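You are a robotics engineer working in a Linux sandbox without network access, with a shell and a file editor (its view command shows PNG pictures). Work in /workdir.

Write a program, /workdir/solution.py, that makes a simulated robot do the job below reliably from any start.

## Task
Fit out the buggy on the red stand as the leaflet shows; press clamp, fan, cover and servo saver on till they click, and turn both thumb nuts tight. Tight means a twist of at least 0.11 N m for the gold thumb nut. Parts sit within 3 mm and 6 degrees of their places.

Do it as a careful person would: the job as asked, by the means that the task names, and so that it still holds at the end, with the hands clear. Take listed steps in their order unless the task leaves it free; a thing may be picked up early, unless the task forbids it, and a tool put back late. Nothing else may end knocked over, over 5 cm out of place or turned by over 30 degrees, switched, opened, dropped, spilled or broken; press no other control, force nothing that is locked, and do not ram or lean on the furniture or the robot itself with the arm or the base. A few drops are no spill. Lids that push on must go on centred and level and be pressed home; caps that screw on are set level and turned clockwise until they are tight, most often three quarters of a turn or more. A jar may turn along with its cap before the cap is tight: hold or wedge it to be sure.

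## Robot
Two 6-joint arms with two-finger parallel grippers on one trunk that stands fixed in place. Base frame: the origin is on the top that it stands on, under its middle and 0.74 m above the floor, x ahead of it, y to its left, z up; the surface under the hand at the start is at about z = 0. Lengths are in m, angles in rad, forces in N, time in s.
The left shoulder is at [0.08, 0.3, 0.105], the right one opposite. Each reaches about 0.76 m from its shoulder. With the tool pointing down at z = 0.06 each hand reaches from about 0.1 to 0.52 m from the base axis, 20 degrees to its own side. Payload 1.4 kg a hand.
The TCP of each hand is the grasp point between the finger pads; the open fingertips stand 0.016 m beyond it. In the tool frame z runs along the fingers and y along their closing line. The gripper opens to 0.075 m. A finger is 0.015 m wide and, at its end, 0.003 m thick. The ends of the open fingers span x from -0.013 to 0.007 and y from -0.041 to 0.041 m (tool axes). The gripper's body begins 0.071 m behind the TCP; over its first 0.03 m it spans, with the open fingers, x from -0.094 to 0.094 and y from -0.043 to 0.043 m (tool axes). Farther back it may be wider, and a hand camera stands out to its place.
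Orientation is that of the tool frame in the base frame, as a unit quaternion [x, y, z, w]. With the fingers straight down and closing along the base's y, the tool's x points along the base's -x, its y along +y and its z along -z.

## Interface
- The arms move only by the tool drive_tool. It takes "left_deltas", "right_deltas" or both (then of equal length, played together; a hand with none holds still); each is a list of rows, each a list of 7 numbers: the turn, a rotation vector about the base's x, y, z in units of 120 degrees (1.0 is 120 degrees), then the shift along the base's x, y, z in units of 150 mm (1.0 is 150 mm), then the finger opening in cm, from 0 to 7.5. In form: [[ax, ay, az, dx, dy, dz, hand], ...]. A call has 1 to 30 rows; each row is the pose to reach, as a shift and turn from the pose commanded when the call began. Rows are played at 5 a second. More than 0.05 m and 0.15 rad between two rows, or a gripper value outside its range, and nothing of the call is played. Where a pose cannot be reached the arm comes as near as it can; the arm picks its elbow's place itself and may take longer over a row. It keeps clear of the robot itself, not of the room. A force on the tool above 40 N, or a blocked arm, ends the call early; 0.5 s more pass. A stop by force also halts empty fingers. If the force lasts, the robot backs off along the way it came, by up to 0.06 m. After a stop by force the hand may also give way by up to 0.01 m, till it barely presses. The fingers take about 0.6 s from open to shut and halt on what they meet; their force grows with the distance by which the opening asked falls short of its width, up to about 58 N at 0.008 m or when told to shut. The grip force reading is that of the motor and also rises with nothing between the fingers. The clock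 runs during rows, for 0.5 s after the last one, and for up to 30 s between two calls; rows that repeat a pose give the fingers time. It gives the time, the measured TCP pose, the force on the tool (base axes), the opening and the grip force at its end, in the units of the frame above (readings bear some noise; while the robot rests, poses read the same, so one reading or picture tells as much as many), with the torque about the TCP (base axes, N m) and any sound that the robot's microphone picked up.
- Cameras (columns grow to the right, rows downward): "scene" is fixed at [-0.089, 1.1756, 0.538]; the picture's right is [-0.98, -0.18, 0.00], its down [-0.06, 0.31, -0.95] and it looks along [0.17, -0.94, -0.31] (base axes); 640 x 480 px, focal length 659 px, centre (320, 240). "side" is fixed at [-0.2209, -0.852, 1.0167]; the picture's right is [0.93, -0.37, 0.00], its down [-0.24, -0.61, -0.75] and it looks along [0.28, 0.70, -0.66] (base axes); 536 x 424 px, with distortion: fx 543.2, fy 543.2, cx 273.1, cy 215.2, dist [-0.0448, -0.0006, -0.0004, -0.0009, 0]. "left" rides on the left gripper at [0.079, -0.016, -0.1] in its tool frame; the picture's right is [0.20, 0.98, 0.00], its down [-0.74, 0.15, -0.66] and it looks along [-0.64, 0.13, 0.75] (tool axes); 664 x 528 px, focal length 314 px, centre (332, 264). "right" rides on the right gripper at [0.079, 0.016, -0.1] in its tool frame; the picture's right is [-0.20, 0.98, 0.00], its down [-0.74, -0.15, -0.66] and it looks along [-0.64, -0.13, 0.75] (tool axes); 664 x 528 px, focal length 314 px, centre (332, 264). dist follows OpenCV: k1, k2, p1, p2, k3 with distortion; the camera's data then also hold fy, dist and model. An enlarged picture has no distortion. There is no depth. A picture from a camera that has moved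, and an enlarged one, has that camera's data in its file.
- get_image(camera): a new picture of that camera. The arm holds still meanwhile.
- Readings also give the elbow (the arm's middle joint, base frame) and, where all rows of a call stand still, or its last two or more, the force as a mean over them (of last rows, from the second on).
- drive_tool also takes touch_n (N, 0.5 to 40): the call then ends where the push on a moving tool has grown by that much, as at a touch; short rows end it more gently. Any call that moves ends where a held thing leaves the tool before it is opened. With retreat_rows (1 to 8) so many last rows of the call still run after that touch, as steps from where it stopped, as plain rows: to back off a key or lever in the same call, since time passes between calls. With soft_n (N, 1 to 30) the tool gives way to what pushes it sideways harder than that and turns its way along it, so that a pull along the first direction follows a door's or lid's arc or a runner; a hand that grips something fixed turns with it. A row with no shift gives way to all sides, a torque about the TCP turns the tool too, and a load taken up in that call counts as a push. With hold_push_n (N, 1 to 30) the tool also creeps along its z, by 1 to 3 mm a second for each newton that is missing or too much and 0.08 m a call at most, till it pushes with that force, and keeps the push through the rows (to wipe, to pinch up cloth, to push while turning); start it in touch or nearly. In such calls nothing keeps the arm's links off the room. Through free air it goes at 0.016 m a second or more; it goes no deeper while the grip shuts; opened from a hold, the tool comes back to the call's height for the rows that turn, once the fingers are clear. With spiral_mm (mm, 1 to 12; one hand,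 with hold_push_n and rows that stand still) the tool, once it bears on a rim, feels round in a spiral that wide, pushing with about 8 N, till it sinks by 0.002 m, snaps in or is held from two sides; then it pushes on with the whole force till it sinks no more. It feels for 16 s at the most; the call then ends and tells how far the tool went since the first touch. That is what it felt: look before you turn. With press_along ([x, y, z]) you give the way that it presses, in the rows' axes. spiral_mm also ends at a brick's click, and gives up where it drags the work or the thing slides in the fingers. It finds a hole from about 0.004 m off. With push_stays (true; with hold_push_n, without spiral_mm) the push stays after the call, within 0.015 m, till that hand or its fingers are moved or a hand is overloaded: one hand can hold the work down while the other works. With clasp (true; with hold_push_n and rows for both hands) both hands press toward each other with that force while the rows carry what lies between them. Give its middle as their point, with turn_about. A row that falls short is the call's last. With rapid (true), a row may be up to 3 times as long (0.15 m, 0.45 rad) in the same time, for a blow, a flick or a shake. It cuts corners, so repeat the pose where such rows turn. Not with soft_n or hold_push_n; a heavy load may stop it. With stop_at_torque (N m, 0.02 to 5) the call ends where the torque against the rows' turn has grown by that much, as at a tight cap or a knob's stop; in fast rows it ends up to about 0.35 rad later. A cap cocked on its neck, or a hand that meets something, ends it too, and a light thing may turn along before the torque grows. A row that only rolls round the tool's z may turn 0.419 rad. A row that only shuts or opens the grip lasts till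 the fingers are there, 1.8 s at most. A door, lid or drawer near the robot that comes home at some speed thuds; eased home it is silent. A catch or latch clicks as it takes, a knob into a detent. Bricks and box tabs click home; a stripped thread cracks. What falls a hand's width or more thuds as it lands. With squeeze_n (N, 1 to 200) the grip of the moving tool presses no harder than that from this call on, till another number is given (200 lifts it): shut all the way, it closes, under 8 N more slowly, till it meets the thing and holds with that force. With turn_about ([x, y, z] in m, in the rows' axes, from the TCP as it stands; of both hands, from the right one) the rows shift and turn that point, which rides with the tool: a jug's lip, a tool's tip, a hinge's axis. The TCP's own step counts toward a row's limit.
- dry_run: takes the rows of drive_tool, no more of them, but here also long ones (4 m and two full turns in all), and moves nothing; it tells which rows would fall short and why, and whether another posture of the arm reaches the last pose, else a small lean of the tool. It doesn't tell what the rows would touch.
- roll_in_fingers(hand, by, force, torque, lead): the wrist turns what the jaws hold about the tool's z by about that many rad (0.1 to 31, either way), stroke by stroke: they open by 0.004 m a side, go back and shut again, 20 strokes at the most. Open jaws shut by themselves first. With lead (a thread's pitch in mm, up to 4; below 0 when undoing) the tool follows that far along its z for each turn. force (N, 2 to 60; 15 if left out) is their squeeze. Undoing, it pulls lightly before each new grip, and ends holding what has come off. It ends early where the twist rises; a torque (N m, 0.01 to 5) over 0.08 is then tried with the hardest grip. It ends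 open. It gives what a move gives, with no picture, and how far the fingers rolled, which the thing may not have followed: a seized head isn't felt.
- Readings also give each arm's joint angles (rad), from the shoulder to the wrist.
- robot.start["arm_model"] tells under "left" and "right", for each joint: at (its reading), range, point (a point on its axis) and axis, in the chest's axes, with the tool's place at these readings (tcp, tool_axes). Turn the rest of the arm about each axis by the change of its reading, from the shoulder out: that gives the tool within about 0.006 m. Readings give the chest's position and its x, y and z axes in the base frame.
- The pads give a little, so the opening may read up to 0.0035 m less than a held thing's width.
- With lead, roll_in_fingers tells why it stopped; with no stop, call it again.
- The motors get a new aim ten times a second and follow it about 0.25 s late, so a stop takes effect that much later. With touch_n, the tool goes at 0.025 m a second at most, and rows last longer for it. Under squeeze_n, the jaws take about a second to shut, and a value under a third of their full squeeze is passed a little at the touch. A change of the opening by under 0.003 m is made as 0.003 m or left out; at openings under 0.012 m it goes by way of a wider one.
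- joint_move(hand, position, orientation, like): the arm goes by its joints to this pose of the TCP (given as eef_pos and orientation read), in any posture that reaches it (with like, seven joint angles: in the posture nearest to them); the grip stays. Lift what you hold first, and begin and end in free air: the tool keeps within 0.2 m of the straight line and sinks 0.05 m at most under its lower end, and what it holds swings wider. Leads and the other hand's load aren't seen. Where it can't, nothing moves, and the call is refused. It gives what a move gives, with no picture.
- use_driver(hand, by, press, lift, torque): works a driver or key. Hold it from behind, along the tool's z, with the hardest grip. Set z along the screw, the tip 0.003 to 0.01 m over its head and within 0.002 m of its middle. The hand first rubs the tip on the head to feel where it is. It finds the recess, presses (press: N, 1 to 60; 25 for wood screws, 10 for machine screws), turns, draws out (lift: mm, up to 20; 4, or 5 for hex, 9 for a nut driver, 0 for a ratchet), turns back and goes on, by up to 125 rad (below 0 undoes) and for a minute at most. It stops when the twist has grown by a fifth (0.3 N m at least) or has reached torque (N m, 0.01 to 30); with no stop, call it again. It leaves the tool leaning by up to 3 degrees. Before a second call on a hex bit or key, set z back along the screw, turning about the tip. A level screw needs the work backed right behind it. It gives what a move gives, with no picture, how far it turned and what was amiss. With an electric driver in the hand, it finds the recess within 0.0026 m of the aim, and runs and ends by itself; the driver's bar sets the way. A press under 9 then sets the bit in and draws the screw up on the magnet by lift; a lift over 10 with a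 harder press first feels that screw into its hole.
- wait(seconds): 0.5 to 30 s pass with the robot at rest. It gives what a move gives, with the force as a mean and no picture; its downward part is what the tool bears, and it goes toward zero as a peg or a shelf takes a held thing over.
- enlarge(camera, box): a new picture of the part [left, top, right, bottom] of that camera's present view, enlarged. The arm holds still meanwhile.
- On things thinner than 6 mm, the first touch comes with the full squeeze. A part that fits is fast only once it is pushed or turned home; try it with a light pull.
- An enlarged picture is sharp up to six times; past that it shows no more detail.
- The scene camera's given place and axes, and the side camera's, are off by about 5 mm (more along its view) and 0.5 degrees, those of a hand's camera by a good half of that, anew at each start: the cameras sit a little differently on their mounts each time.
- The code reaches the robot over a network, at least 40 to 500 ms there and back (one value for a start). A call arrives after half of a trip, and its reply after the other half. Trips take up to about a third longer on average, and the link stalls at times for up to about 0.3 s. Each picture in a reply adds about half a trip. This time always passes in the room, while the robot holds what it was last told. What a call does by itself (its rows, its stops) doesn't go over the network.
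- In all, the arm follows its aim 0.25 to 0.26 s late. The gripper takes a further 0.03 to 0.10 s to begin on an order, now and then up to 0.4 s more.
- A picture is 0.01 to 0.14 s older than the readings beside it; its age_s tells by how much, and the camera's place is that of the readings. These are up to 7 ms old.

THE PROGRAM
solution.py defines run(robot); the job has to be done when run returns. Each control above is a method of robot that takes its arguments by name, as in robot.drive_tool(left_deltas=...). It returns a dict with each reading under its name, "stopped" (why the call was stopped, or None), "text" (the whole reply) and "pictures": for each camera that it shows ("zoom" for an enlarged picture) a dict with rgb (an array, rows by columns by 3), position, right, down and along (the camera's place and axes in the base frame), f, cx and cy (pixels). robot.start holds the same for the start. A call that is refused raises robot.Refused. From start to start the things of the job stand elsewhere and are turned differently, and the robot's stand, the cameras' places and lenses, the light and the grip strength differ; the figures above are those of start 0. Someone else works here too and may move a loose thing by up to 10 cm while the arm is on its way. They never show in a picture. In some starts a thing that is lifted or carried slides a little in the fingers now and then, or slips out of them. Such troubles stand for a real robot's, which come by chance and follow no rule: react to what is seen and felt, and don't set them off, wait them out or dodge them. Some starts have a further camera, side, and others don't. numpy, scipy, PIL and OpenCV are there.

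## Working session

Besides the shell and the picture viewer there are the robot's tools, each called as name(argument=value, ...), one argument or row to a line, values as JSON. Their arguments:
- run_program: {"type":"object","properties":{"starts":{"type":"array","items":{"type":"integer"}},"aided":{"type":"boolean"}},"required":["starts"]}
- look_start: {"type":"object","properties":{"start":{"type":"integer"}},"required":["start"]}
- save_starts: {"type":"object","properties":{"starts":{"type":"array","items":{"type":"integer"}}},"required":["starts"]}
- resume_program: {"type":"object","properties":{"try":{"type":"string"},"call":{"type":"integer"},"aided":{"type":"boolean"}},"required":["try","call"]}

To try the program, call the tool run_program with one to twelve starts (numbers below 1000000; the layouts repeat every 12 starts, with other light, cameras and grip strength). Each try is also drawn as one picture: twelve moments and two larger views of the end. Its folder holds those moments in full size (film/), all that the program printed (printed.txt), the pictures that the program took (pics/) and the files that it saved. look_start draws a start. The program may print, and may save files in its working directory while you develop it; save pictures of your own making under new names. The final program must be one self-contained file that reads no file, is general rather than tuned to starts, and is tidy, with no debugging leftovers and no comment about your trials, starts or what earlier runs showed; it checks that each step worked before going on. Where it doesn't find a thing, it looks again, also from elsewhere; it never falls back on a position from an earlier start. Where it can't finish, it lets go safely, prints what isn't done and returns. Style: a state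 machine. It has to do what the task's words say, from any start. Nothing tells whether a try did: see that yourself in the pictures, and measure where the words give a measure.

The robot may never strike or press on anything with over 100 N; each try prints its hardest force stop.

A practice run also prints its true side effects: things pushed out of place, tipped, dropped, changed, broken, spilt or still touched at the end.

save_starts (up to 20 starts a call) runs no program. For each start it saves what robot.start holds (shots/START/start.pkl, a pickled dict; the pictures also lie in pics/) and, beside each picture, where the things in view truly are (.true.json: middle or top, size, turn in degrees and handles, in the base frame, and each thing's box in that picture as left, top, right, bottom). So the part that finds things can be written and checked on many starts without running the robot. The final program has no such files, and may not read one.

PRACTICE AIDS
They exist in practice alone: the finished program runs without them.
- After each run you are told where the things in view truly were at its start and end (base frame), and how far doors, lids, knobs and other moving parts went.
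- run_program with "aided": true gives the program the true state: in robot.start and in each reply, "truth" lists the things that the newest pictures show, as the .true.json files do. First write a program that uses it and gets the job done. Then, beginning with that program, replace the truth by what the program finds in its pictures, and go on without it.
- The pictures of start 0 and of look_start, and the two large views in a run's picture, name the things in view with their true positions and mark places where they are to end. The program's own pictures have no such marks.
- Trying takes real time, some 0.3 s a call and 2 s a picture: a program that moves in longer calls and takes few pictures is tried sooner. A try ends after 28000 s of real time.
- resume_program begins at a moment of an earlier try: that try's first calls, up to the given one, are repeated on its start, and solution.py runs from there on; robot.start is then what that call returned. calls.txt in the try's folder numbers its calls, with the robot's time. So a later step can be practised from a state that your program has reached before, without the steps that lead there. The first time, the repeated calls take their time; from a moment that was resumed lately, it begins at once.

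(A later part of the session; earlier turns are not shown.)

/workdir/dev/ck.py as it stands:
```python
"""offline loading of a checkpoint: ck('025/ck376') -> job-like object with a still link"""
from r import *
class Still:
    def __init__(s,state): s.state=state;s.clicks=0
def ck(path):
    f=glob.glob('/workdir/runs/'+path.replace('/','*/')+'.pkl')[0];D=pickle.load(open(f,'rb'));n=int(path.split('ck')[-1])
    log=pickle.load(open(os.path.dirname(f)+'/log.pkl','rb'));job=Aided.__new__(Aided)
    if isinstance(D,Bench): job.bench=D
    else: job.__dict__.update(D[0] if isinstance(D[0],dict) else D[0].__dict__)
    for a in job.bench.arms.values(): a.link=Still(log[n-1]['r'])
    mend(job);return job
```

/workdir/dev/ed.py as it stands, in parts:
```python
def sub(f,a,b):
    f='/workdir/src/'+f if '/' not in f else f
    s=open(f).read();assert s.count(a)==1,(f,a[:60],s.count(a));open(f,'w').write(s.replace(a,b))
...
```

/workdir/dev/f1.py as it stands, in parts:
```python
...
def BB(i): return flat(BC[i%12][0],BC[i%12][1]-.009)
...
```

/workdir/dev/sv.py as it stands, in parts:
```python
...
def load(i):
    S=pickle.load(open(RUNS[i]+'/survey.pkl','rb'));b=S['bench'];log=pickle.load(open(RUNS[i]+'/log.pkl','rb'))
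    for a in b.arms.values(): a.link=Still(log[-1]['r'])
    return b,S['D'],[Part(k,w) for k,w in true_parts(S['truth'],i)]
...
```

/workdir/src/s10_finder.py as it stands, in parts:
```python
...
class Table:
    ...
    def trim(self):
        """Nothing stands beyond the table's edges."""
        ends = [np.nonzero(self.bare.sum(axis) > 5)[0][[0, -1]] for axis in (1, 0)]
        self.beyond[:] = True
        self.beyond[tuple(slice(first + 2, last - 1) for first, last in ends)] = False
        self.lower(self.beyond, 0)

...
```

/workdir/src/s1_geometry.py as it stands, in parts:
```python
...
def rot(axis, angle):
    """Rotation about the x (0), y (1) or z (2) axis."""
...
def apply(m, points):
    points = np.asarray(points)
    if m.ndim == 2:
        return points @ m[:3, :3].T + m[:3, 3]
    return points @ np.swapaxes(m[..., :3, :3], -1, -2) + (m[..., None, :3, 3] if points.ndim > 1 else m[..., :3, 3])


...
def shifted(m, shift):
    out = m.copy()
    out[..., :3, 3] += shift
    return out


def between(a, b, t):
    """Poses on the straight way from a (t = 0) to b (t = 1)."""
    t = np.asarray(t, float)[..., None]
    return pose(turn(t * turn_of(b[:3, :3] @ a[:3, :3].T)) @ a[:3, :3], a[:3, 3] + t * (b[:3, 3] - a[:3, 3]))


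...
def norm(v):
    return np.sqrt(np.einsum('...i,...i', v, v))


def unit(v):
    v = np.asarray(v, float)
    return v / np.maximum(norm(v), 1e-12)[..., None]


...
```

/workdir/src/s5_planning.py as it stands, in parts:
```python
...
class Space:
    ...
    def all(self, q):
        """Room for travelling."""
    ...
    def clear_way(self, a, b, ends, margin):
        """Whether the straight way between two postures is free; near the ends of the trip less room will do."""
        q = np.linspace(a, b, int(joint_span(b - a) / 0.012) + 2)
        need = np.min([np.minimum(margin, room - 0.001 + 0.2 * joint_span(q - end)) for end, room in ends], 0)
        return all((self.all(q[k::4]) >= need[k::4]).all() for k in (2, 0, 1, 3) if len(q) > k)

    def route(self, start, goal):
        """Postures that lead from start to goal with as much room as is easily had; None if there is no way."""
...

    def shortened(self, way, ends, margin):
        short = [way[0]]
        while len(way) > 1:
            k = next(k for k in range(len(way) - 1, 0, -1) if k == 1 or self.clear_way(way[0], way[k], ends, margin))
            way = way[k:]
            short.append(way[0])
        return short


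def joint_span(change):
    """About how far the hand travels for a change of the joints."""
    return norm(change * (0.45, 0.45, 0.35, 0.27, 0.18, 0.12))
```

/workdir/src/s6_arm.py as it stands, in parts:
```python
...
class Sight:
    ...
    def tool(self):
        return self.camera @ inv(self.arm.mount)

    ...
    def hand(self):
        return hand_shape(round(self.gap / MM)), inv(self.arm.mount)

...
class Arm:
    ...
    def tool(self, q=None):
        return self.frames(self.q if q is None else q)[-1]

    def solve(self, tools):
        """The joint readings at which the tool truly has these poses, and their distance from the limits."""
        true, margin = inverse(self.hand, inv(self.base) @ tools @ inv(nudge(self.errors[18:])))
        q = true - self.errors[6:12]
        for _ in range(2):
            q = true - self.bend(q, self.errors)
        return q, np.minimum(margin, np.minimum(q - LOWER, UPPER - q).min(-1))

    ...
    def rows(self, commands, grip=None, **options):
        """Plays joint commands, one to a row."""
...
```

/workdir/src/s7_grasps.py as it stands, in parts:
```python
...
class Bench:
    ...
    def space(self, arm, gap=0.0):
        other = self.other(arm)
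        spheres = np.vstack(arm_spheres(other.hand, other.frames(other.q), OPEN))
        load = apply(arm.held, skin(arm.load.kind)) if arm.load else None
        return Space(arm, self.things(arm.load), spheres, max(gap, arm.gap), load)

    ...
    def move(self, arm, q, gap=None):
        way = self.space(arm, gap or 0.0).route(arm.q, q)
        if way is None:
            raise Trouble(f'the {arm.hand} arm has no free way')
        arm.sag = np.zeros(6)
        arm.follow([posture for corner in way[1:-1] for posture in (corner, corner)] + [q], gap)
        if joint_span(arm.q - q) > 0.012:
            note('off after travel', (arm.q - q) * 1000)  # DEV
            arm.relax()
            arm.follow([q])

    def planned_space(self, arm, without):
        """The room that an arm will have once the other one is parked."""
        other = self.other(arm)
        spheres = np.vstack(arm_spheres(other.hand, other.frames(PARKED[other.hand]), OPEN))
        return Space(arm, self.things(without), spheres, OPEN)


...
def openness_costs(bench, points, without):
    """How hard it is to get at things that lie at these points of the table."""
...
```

```bash
cd /workdir; cat > dev/h2.py <<'E'
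from r import *
for k in KIT:
    s=k.shape;vol=[ConvexHull(c).volume for c in s.solids];com=np.average([c.mean(0) for c in s.solids],0,vol)
    d=unit(np.random.default_rng(0).normal(size=(3000,3)));P=s.corners[ConvexHull(s.corners).vertices]-com
    for step in np.geomspace(.05,.002,400):
        p=P[(d@P.T).argmax(1)];g=p-d*(p*d).sum(1,keepdims=True);d=unit(d-step*g/s.radius)
    out=[]
    while len(d):
        c=(d@d.T>np.cos(.06));i=c.sum(1).argmax();m=unit(d[c[i]].mean(0))
        if c[i].sum()>15: out.append(f'{m.round(2)+0} {c[i].sum()/30:.0f}%')
        d=d[~c[i]]
    print(k.name,(com*1000).round(1),'; '.join(out[:9]))
E
python dev/h2.py; sed -n 1,60p src/s1_geometry.py | grep -n "^def \|^[A-Z]"; grep -n "^def " src/s1_geometry.py src/s2_shapes.py src/s8_sighting.py | cut -d: -f3 | tr '\n' ' '; grep -n "rests" src/*.py dev/*.py | grep -v "^src/s3\|^src/s7" | cut -c1-120
```

```text
motor [ 0.1 -0.  18. ] [-1.  0.  0.] 8%; [ 0.    0.78 -0.63] 4%; [ 0.   -0.88  0.47] 4%; [0.   0.96 0.29] 3%; [ 0.    0.99 -0.1 ] 3%; [ 0.   -0.28  0.96] 3%; [ 0.    0.96 -0.29] 3%; [ 0.   -0.96 -0.29] 3%; [ 0.   -0.88 -0.47] 3%
clamp [ 0.   0.  19.2] [-1.  0.  0.] 23%; [1. 0. 0.] 23%; [0. 0. 1.] 17%; [0.   0.98 0.21] 12%; [ 0.  0. -1.] 12%; [ 0.   -0.98  0.21] 12%
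speed controller [ 0.   0.  10.3] [ 0.  0. -1.] 24%; [0. 0. 1.] 22%; [1. 0. 0.] 14%; [-1.  0.  0.] 13%; [0. 1. 0.] 13%; [ 0. -1.  0.] 13%
fan [-0.  -0.   5.6] [0. 0. 1.] 34%; [ 0.  0. -1.] 31%; [1. 0. 0.] 8%; [0. 1. 0.] 7%; [-1.  0.  0.] 7%; [ 0. -1.  0.] 6%
receiver [-0.   0.   8.2] [0. 0. 1.] 28%; [ 0.  0. -1.] 25%; [0. 1. 0.] 15%; [ 0. -1.  0.] 15%; [-1.  0.  0.] 7%; [1. 0. 0.] 7%
cover [0.  0.  9.5] [0. 0. 1.] 30%; [ 0.  0. -1.] 28%; [ 0. -1.  0.] 13%; [0. 1. 0.] 13%; [1. 0. 0.] 7%; [-1.  0.  0.] 7%
servo [-0.1  0.  17.4] [0. 1. 0.] 31%; [ 0. -1.  0.] 31%; [ 0.  0. -1.] 10%; [0.26 0.   0.97] 7%; [-0.96  0.   -0.27] 6%; [ 0.96  0.   -0.27] 6%; [-0.69  0.    0.73] 1%
servo saver [-0.   3.6  6.8] [-0.98  0.18  0.  ] 19%; [0.98 0.18 0.  ] 19%; [ 0.   -0.23  0.97] 18%; [ 0.    0.01 -1.  ] 16%; [-0.11 -0.22  0.97] 1%; [-0.01  0.27 -0.96] 1%; [ 0.11 -0.22  0.97] 1%; [-0.13 -0.99  0.  ] 1%; [ 0.1   0.36 -0.93] 1%
pack [ 0.   0.  12.2] [0. 0. 1.] 29%; [ 0.  0. -1.] 26%; [ 0.98  0.   -0.19] 3%; [-0.98  0.   -0.19] 3%; [0.98 0.   0.22] 3%; [-0.98  0.    0.21] 2%; [-0.46  0.    0.89] 2%; [0. 1. 0.] 2%; [ 0.41  0.   -0.91] 2%
strap [-0.   0.   3.6] [ 0.  0. -1.] 18%; [0. 0. 1.] 12%; [-0.92  0.    0.38] 9%; [0.93 0.   0.38] 9%; [1.   0.   0.06] 3%; [-1.    0.    0.07] 3%; [0.62 0.   0.78] 2%; [-0.76  0.   -0.65] 1%; [ 0.82  0.   -0.57] 1%
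thumb nut [-0.  -0.   6.6] [0. 0. 1.] 26%; [ 0.  0. -1.] 25%; [-0.99 -0.13  0.  ] 2%; [ 0.99 -0.13  0.  ] 2%; [0.79 0.61 0.  ] 2%; [-0.38 -0.92  0.  ] 2%; [-0.79 -0.61  0.  ] 2%; [0.13 0.99 0.  ] 2%; [-0.61 -0.79  0.  ] 2%
17:MM = 0.001
18:DEG = np.pi / 180
19:X, Y, Z = np.eye(3)
22:def rot(axis, angle):
34:def pose(r=np.eye(3), p=(0, 0, 0)):
41:def flat(x, y, z=0.0, yaw=0.0):
45:def inv(m):
50:def apply(m, points):
57:def turn(vector):
def rot(axis, angle) def pose(r=np.eye(3), p=(0, 0, 0)) def flat(x, y, z=0.0, yaw=0.0) def inv(m) def apply(m, points) def turn(vector) def turn_of(r) def nudge(step) def step_of(m) def covariance_in(frame, spread) def shifted(m, shift) def between(a, b, t) def apart(a, b) def norm(v) def unit(v) def yaw_of(m) def wrap(angle, period=2 * np.pi) def squared_up(r) def arm_base(hand) def link_frames(hand, q) def forward(hand, q) def jacobian(hand, q) def inverse(hand, tool) def camera_mount(hand) def prism(colour, outline, axis, low, high) def block(colour, x, y, z) def rounded(colour, x, y, z, radius) def disc(colour, axis, diameter, low, high, at=(0, 0), sides=32) def rod(colour, start, end, diameter) def ball(colour, diameter, at) def tray(colour, x, y, size_x, size_y, z, wall) def mirrored(solids, axis=0) def cast(things, rays) def corners_round(kind, where, pad=0.012) def zoom_on(arm, points, most=4.0) def fit_mount(sight) def fit_buggy(bench, sight) def free_views(bench, arm, targets, distances, elevations, margin, count) def calibrate(bench, arm, fixes) def fit_part(bench, sight, part, spread, search=0.0, shaded=False) def fit_placed(bench, sight, part, seat) def sides(kind) def is_home(kind, where, seat) def fit_load(bench, sight) src/s10_finder.py:141:    return [Pattern(kind.shape, rest, kind.turns) for rest in kind.rests[:2]]
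src/s4_vision.py:128:    """Coloured points on a shape as it rests on the table. Pictures should show these colours, and
src/s9_handling.py:253:        """Sets the part on its studs at an (x, y, yaw); gives the one at which it rests, and how
dev/c3.py:6:PAT={k:[Pattern(k.shape,r) for r in k.rests[:2]] for k in KIT}
dev/x.py:74:            if k is CLAMP and t['tilt']>45: W=W@CLAMP.rests[1]
```

```bash
cd /workdir; python - <<'E'
import sys;sys.path.insert(0,'dev')
from ed import *
sub('s10_finder.py','''        ends = [np.nonzero(self.bare.sum(axis) > 5)[0][[0, -1]] for axis in (1, 0)]
''','''        patches = ndimage.label(self.bare)[0]
        top = patches == np.bincount(patches[self.bare]).argmax()
        ends = [np.nonzero(top.sum(axis) > 5)[0][[0, -1]] for axis in (1, 0)]
''')
E
cat dev/ed.py; cat > dev/h3.py <<'E'
"""heights of loaded rows"""
from r import *
H=[];T=[];B=[];N=0
for d in sorted(glob.glob('/workdir/runs/'+sys.argv[1]+'*')):
    if not os.path.exists(d+'/log.pkl'): continue
    log=[c for c in pickle.load(open(d+'/log.pkl','rb')) if c];prev=None;W=inv(BB(int(d.split('start')[-1])));N+=1
    for c in log:
        if c['name']=='drive_tool' and prev:
            h='left' if 'left_deltas' in c['args'] else 'right';rows=np.array(c['args'][h+'_deltas'])
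            if prev[h+'_gripper_force']>20 and prev[h+'_opening']>.004 and rows[-1,6]==0:
                p=np.array(prev[h+'_eef_pos'])+rows[:,3:6]*.15
                st=norm(np.diff(np.vstack([prev[h+'_eef_pos'],p]),axis=0))
                H+=list(np.c_[apply(W,p),st])
        if 'left_eef_pos' in c['r']: prev=c['r']
H=np.array(H);over=(np.abs(H[:,0])<.1)&(np.abs(H[:,1])<.17)
print('rows per run',len(H)/N,'m per run',H[:,3].sum()/N)
for lo,hi in ((0,.04),(.04,.08),(.08,.12),(.12,.16),(.16,.22),(.22,.3),(.3,1)):
    m=(H[:,2]>=lo-(lo==0))&(H[:,2]<hi);print(lo,hi,'rows off/over buggy',(m&~over).sum()//N,(m&over).sum()//N,'m',(H[m&~over,3].sum()/N).round(2),(H[m&over,3].sum()/N).round(2))
E
python dev/h3.py 040
```

```text
def sub(f,a,b):
    f='/workdir/src/'+f if '/' not in f else f
    s=open(f).read();assert s.count(a)==1,(f,a[:60],s.count(a));open(f,'w').write(s.replace(a,b))
def cut(f,a,b,new):
    """replaces from a up to (not including) b; b=None: to the end"""
    f='/workdir/src/'+f if '/' not in f else f
    s=open(f).read();assert s.count(a)==1,(f,a[:60],s.count(a));i=s.index(a);j=len(s) if b is None else s.index(b,i+1);open(f,'w').write(s[:i]+new+s[j:])
rows per run 2081.7272727272725 m per run 18.10333844216185
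0 0.04 rows off/over buggy 287 2 m 1.64 0.02
0.04 0.08 rows off/over buggy 212 178 m 2.17 0.54
0.08 0.12 rows off/over buggy 81 894 m 1.72 2.06
0.12 0.16 rows off/over buggy 82 72 m 1.76 1.17
0.16 0.22 rows off/over buggy 80 55 m 1.93 1.32
0.22 0.3 rows off/over buggy 50 33 m 1.37 0.91
0.3 1 rows off/over buggy 32 18 m 0.95 0.55
```

```bash
cd /workdir; sed -n 1,16p src/s1_geometry.py; sed -n '/^def between/,/^def apart/p' src/s1_geometry.py; python - <<'E'
import sys;sys.path.insert(0,'dev')
from ed import *
sub('s5_planning.py','''    def shortened(self, way, ends, margin):''','''    def careful_route(self, start, goal, risks):
        """Like a route, but it keeps the load level and takes it where `risks` of the postures are low."""
        ends, random = list(zip((start, goal), self.all(np.array([start, goal])))), np.random.default_rng(0)
        tools = between(*self.arm.tool(np.array([start, goal])), random.random(2500))
        tools[:, :3, :3] = rot(2, random.normal(0, 1.2, len(tools))) @ tools[:, :3, :3]
        tools[:, :2, 3] += random.normal(0, 0.13, (len(tools), 2)) * random.random((len(tools), 1)) ** 0.5
        tools[:, 2, 3] += 0.05 + 0.13 * random.random(len(tools)) ** 2 - apply(tools, self.load[:, :3])[..., 2].min(1)
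        q, reach = self.arm.solve(tools)
        q = q[reach > 0.05][:1000]
        climbs = [way[-1] for end in (start, goal) for way in self.climbs(end, ends, 0.02)[1:]]
        way = self.cheapest_way(np.vstack([start, goal, *climbs, q[self.all(q) > 0.02]]), ends, risks, 2)
        if way is None:
            return None
        stops = [a + share * (b - a) for a, b in zip(way, way[1:]) for share in (0, 1 / 3, 2 / 3)]
        return self.cheapest_way(np.vstack([start, goal, *stops[1:]]), ends, risks, 8, len(stops)) or way

    def cheapest_way(self, nodes, ends, risks, samples, neighbours=14):
        """The least risky free way from the first posture to the second over some others."""
        spans = joint_span(nodes[:, None] - nodes)
        ranks = spans.argsort(1).argsort(1)
        ranks[:2] //= 4
        a, b = np.nonzero(np.triu(np.minimum(ranks, ranks.T) <= neighbours, 1))
        shares = (np.arange(samples)[:, None, None] + 0.5) / samples
        costs, free = np.zeros_like(spans), {}
        costs[a, b] = 0.08 + spans[a, b] * np.mean([risks(q) for q in nodes[a] + shares * (nodes[b] - nodes[a])], 0)
        for _ in range(60):
            onward, path = csgraph.dijkstra(csr_matrix(costs), False, 1, True)[1], [0]
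            while onward[path[-1]] >= 0:
                path.append(onward[path[-1]])
            legs = [tuple(sorted(leg)) for leg in zip(path, path[1:])]
            for leg in set(legs) - set(free):
                free[leg] = self.clear_way(*nodes[list(leg)], ends, 0.018)
                costs[leg] *= free[leg]
            if all(map(free.get, legs)):
                return list(nodes[path]) if legs else None
        return None

    def shortened(self, way, ends, margin):''')
sub('s7_grasps.py','''        way = self.space(arm, gap or 0.0).route(arm.q, q)
''','''        space = self.space(arm, gap or 0.0)
        way = arm.load and space.careful_route(arm.q, q, functools.partial(self.fall_risks, arm)) or space.route(arm.q, q)
''')
sub('s7_grasps.py','''    def planned_space(self, arm, without):''','''    def fall_risks(self, arm, q):
        """How bad it would be if the load fell in these postures: from high up, or on something other than the open table."""
        middles = apply(arm.tool(q) @ arm.held, arm.load.kind.shape.middle)
        return middles[:, 2].clip(0.05) / 0.05 + np.minimum(openness_costs(self, middles * (1, 1, 0), arm.load), 4)

    def planned_space(self, arm, without):''')
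E
grep -n "^from scipy\|^import" src/s1_geometry.py; cat dev/g1.py | head -30
```

```text
import contextlib
import copy
import functools
import itertools
import types

import cv2
import numpy as np
from scipy import ndimage, stats
from scipy.spatial import ConvexHull
from scipy.spatial.transform import Rotation
from devlog import note, show  # DEV

# ----------------------------------------------------------------------------------------------------------------------
# Poses (4 x 4 matrices; most functions also take stacks of them)
# ----------------------------------------------------------------------------------------------------------------------
def between(a, b, t):
    """Poses on the straight way from a (t = 0) to b (t = 1)."""
    t = np.asarray(t, float)[..., None]
    return pose(turn(t * turn_of(b[:3, :3] @ a[:3, :3].T)) @ a[:3, :3], a[:3, 3] + t * (b[:3, 3] - a[:3, 3]))


def apart(a, b):
1:import contextlib
2:import copy
3:import functools
4:import itertools
5:import types
7:import cv2
8:import numpy as np
9:from scipy import ndimage, stats
10:from scipy.spatial import ConvexHull
11:from scipy.spatial.transform import Rotation
"""offline benches: carved table of a run + true parts"""
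from ck import *
import json
class Fake:
    def __init__(s,st): s.start=st
HID={0:(.254,-.083),6:(.329,-.023),9:(.285,-.163)}
def truth_of(i):
    T={}
    for f in glob.glob(f'/workdir/shots/{i}/pics/*.true.json'):
        for t in json.load(open(f))['things']:
            if 'size' in t: T[t['name'],tuple(t['centre'])]=t
    return list(T.values())
CK={0:'24/ck165',1:'37/ck113',2:'30/ck121',3:'30/ck121',4:'28/ck168',5:'29/ck298',6:'30/ck121',7:'31/ck218',8:'30/ck121',9:'24/ck165',10:'34/ck125',11:'35/ck139'}
def bench_of(i):
    f=f'/tmp/table{i}.pkl'
    if not os.path.exists(f): pickle.dump(ck('034_start'+CK[i]).bench.table,open(f,'wb'))
    st=pickle.load(open(f'/workdir/shots/{i}/start.pkl','rb'));L=Link(Fake(st));A={h:Arm(L,h) for h in HANDS}
    for a in A.values(): a.origin=inv(BB(i))
    b=Bench(A);b.buggy=[(BUGGY,np.eye(4))];b.table=pickle.load(open(f,'rb'));b.table.lean_back()
    b.parts=[Part(k,w) for k,w in true_parts(truth_of(i),i)]
    if i in HID and sum(p.kind is NUT for p in b.parts)<2: b.parts.append(Part(NUT,inv(BB(i))@flat(*HID[i])))
    if i==2: b.parts.append(Part(COVER,inv(BB(i))@flat(.362,.132,0,-76*DEG)))
    for p in b.parts: b.table.account_for(*p.thing,.012+.5*p.kind.shape.high[2])
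    b.parts.sort(key=lambda p:KIT.index(p.kind));return b
def graspable(b,p): return min(cheapest(o.costs,o.hold)[0] for o in opts(b,p,p.where))
```

```bash
cd /workdir; python - <<'E'
import sys;sys.path.insert(0,'dev')
from ed import *
sub('s1_geometry.py','from scipy.spatial import ConvexHull','from scipy.sparse import csgraph, csr_matrix\nfrom scipy.spatial import ConvexHull')
E
cat > dev/h4.py <<'E'
"""careful routes against plain ones at the seat checkpoints"""
from ck import *
import re
def rate(b,a,w):
    q=np.vstack([np.linspace(x,y,int(joint_span(y-x)/.01)+2)[:-1] for x,y in zip(w,w[1:])]+[w[-1]])
    W=a.tool(q)@a.held;r=b.fall_risks(a,q)
    return f'n{len(w)} len {joint_span(np.diff(q,axis=0)).sum():.2f} risk {(r[1:]*joint_span(np.diff(q,axis=0))).sum():.1f} top {W[:,2,3].max()*1000:.0f} tilt {np.degrees(np.arccos(W[:,2,2].min())):.0f}'
for s in sys.argv[1:]:
    for n in re.findall(r'^(\d+) \S+ CHECKPOINT seat',open(f'/workdir/runs/040_start{s}/out.txt').read(),re.M):
        j=ck(f'040_start{s}/ck{n}');b=j.bench;a=j.hand.arm;h=j.holds[1];g=a.solve(shifted(h.tool,h.loaded_way[-1]))[0];sp=b.space(a)
        t=time.time();w=sp.route(a.q,g);t1=time.time();v=sp.careful_route(a.q,g,functools.partial(b.fall_risks,a));t2=time.time()
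        print(s,n,a.load.kind.name[:6],w and rate(b,a,w),f'{t1-t:.1f}s |',v and rate(b,a,v),f'{t2-t1:.1f}s',flush=True)
E
(python dev/h4.py 56 > /tmp/a.txt 2>&1 & python dev/h4.py 64 > /tmp/b.txt 2>&1; wait); cat /tmp/a.txt /tmp/b.txt
```

```text
56 192 motor n3 len 0.45 risk 2.7 top 195 tilt 26 1.5s | n4 len 0.70 risk 3.3 top 143 tilt 1 2.2s
56 245 clamp n2 len 0.60 risk 2.2 top 122 tilt 0 0.1s | n2 len 0.60 risk 2.2 top 122 tilt 0 1.4s
56 279 speed  n3 len 0.64 risk 3.9 top 224 tilt 28 0.2s | n5 len 0.70 risk 2.2 top 90 tilt 2 1.0s
56 378 fan n2 len 0.55 risk 2.9 top 115 tilt 0 0.0s | n3 len 0.64 risk 2.3 top 115 tilt 0 0.8s
56 413 receiv n3 len 0.57 risk 2.7 top 234 tilt 25 0.2s | n6 len 0.63 risk 2.1 top 97 tilt 0 1.7s
56 454 cover n3 len 0.84 risk 4.9 top 233 tilt 25 0.3s | n3 len 0.65 risk 2.3 top 107 tilt 0 1.2s
56 536 servo n2 len 0.25 risk 1.2 top 116 tilt 0 0.0s | n2 len 0.25 risk 1.2 top 116 tilt 0 0.8s
56 608 servo  n3 len 0.46 risk 2.6 top 229 tilt 32 0.1s | n4 len 0.38 risk 1.8 top 134 tilt 0 1.0s
56 662 pack n2 len 0.40 risk 1.6 top 126 tilt 1 0.1s | n2 len 0.40 risk 1.6 top 126 tilt 1 2.0s
56 695 strap n3 len 0.66 risk 3.7 top 272 tilt 33 0.2s | n4 len 0.55 risk 1.8 top 128 tilt 0 1.1s
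56 736 thumb  n3 len 0.30 risk 1.3 top 132 tilt 9 0.0s | n2 len 0.19 risk 1.2 top 132 tilt 1 0.6s
56 858 thumb  n3 len 0.87 risk 6.0 top 291 tilt 36 0.2s | n5 len 1.02 risk 2.3 top 130 tilt 1 0.7s
64 151 motor n3 len 0.34 risk 1.6 top 112 tilt 0 2.2s | n3 len 0.35 risk 1.6 top 112 tilt 0 1.0s
64 221 clamp n3 len 0.79 risk 4.6 top 133 tilt 0 0.1s | n4 len 0.89 risk 2.7 top 115 tilt 2 0.9s
64 368 speed  n3 len 0.67 risk 3.9 top 124 tilt 1 0.1s | n3 len 0.67 risk 3.4 top 120 tilt 1 1.0s
64 399 fan n2 len 0.33 risk 1.5 top 115 tilt 3 0.0s | n3 len 0.38 risk 1.1 top 115 tilt 2 0.5s
64 433 receiv n3 len 0.40 risk 1.8 top 96 tilt 0 0.1s | n3 len 0.38 risk 1.7 top 96 tilt 0 0.5s
64 483 cover n4 len 0.73 risk 3.7 top 206 tilt 32 0.2s | n5 len 0.76 risk 2.4 top 109 tilt 0 1.3s
64 532 servo n3 len 0.54 risk 2.8 top 118 tilt 0 0.1s | n3 len 0.57 risk 2.2 top 118 tilt 0 0.9s
64 563 servo  n3 len 0.54 risk 2.8 top 235 tilt 32 0.1s | n4 len 0.45 risk 1.9 top 133 tilt 0 1.1s
64 840 pack n4 len 1.13 risk 7.7 top 261 tilt 37 2.1s | n5 len 0.71 risk 3.0 top 144 tilt 1 3.8s
64 926 strap n4 len 0.55 risk 3.3 top 246 tilt 34 0.3s | n4 len 0.54 risk 1.9 top 127 tilt 1 2.1s
64 960 thumb  n3 len 0.46 risk 2.3 top 133 tilt 0 0.1s | n3 len 0.47 risk 1.5 top 132 tilt 0 0.6s
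64 1062 thumb  n4 len 0.75 risk 4.6 top 192 tilt 32 0.5s | n3 len 0.58 risk 1.7 top 117 tilt 1 0.7s
```

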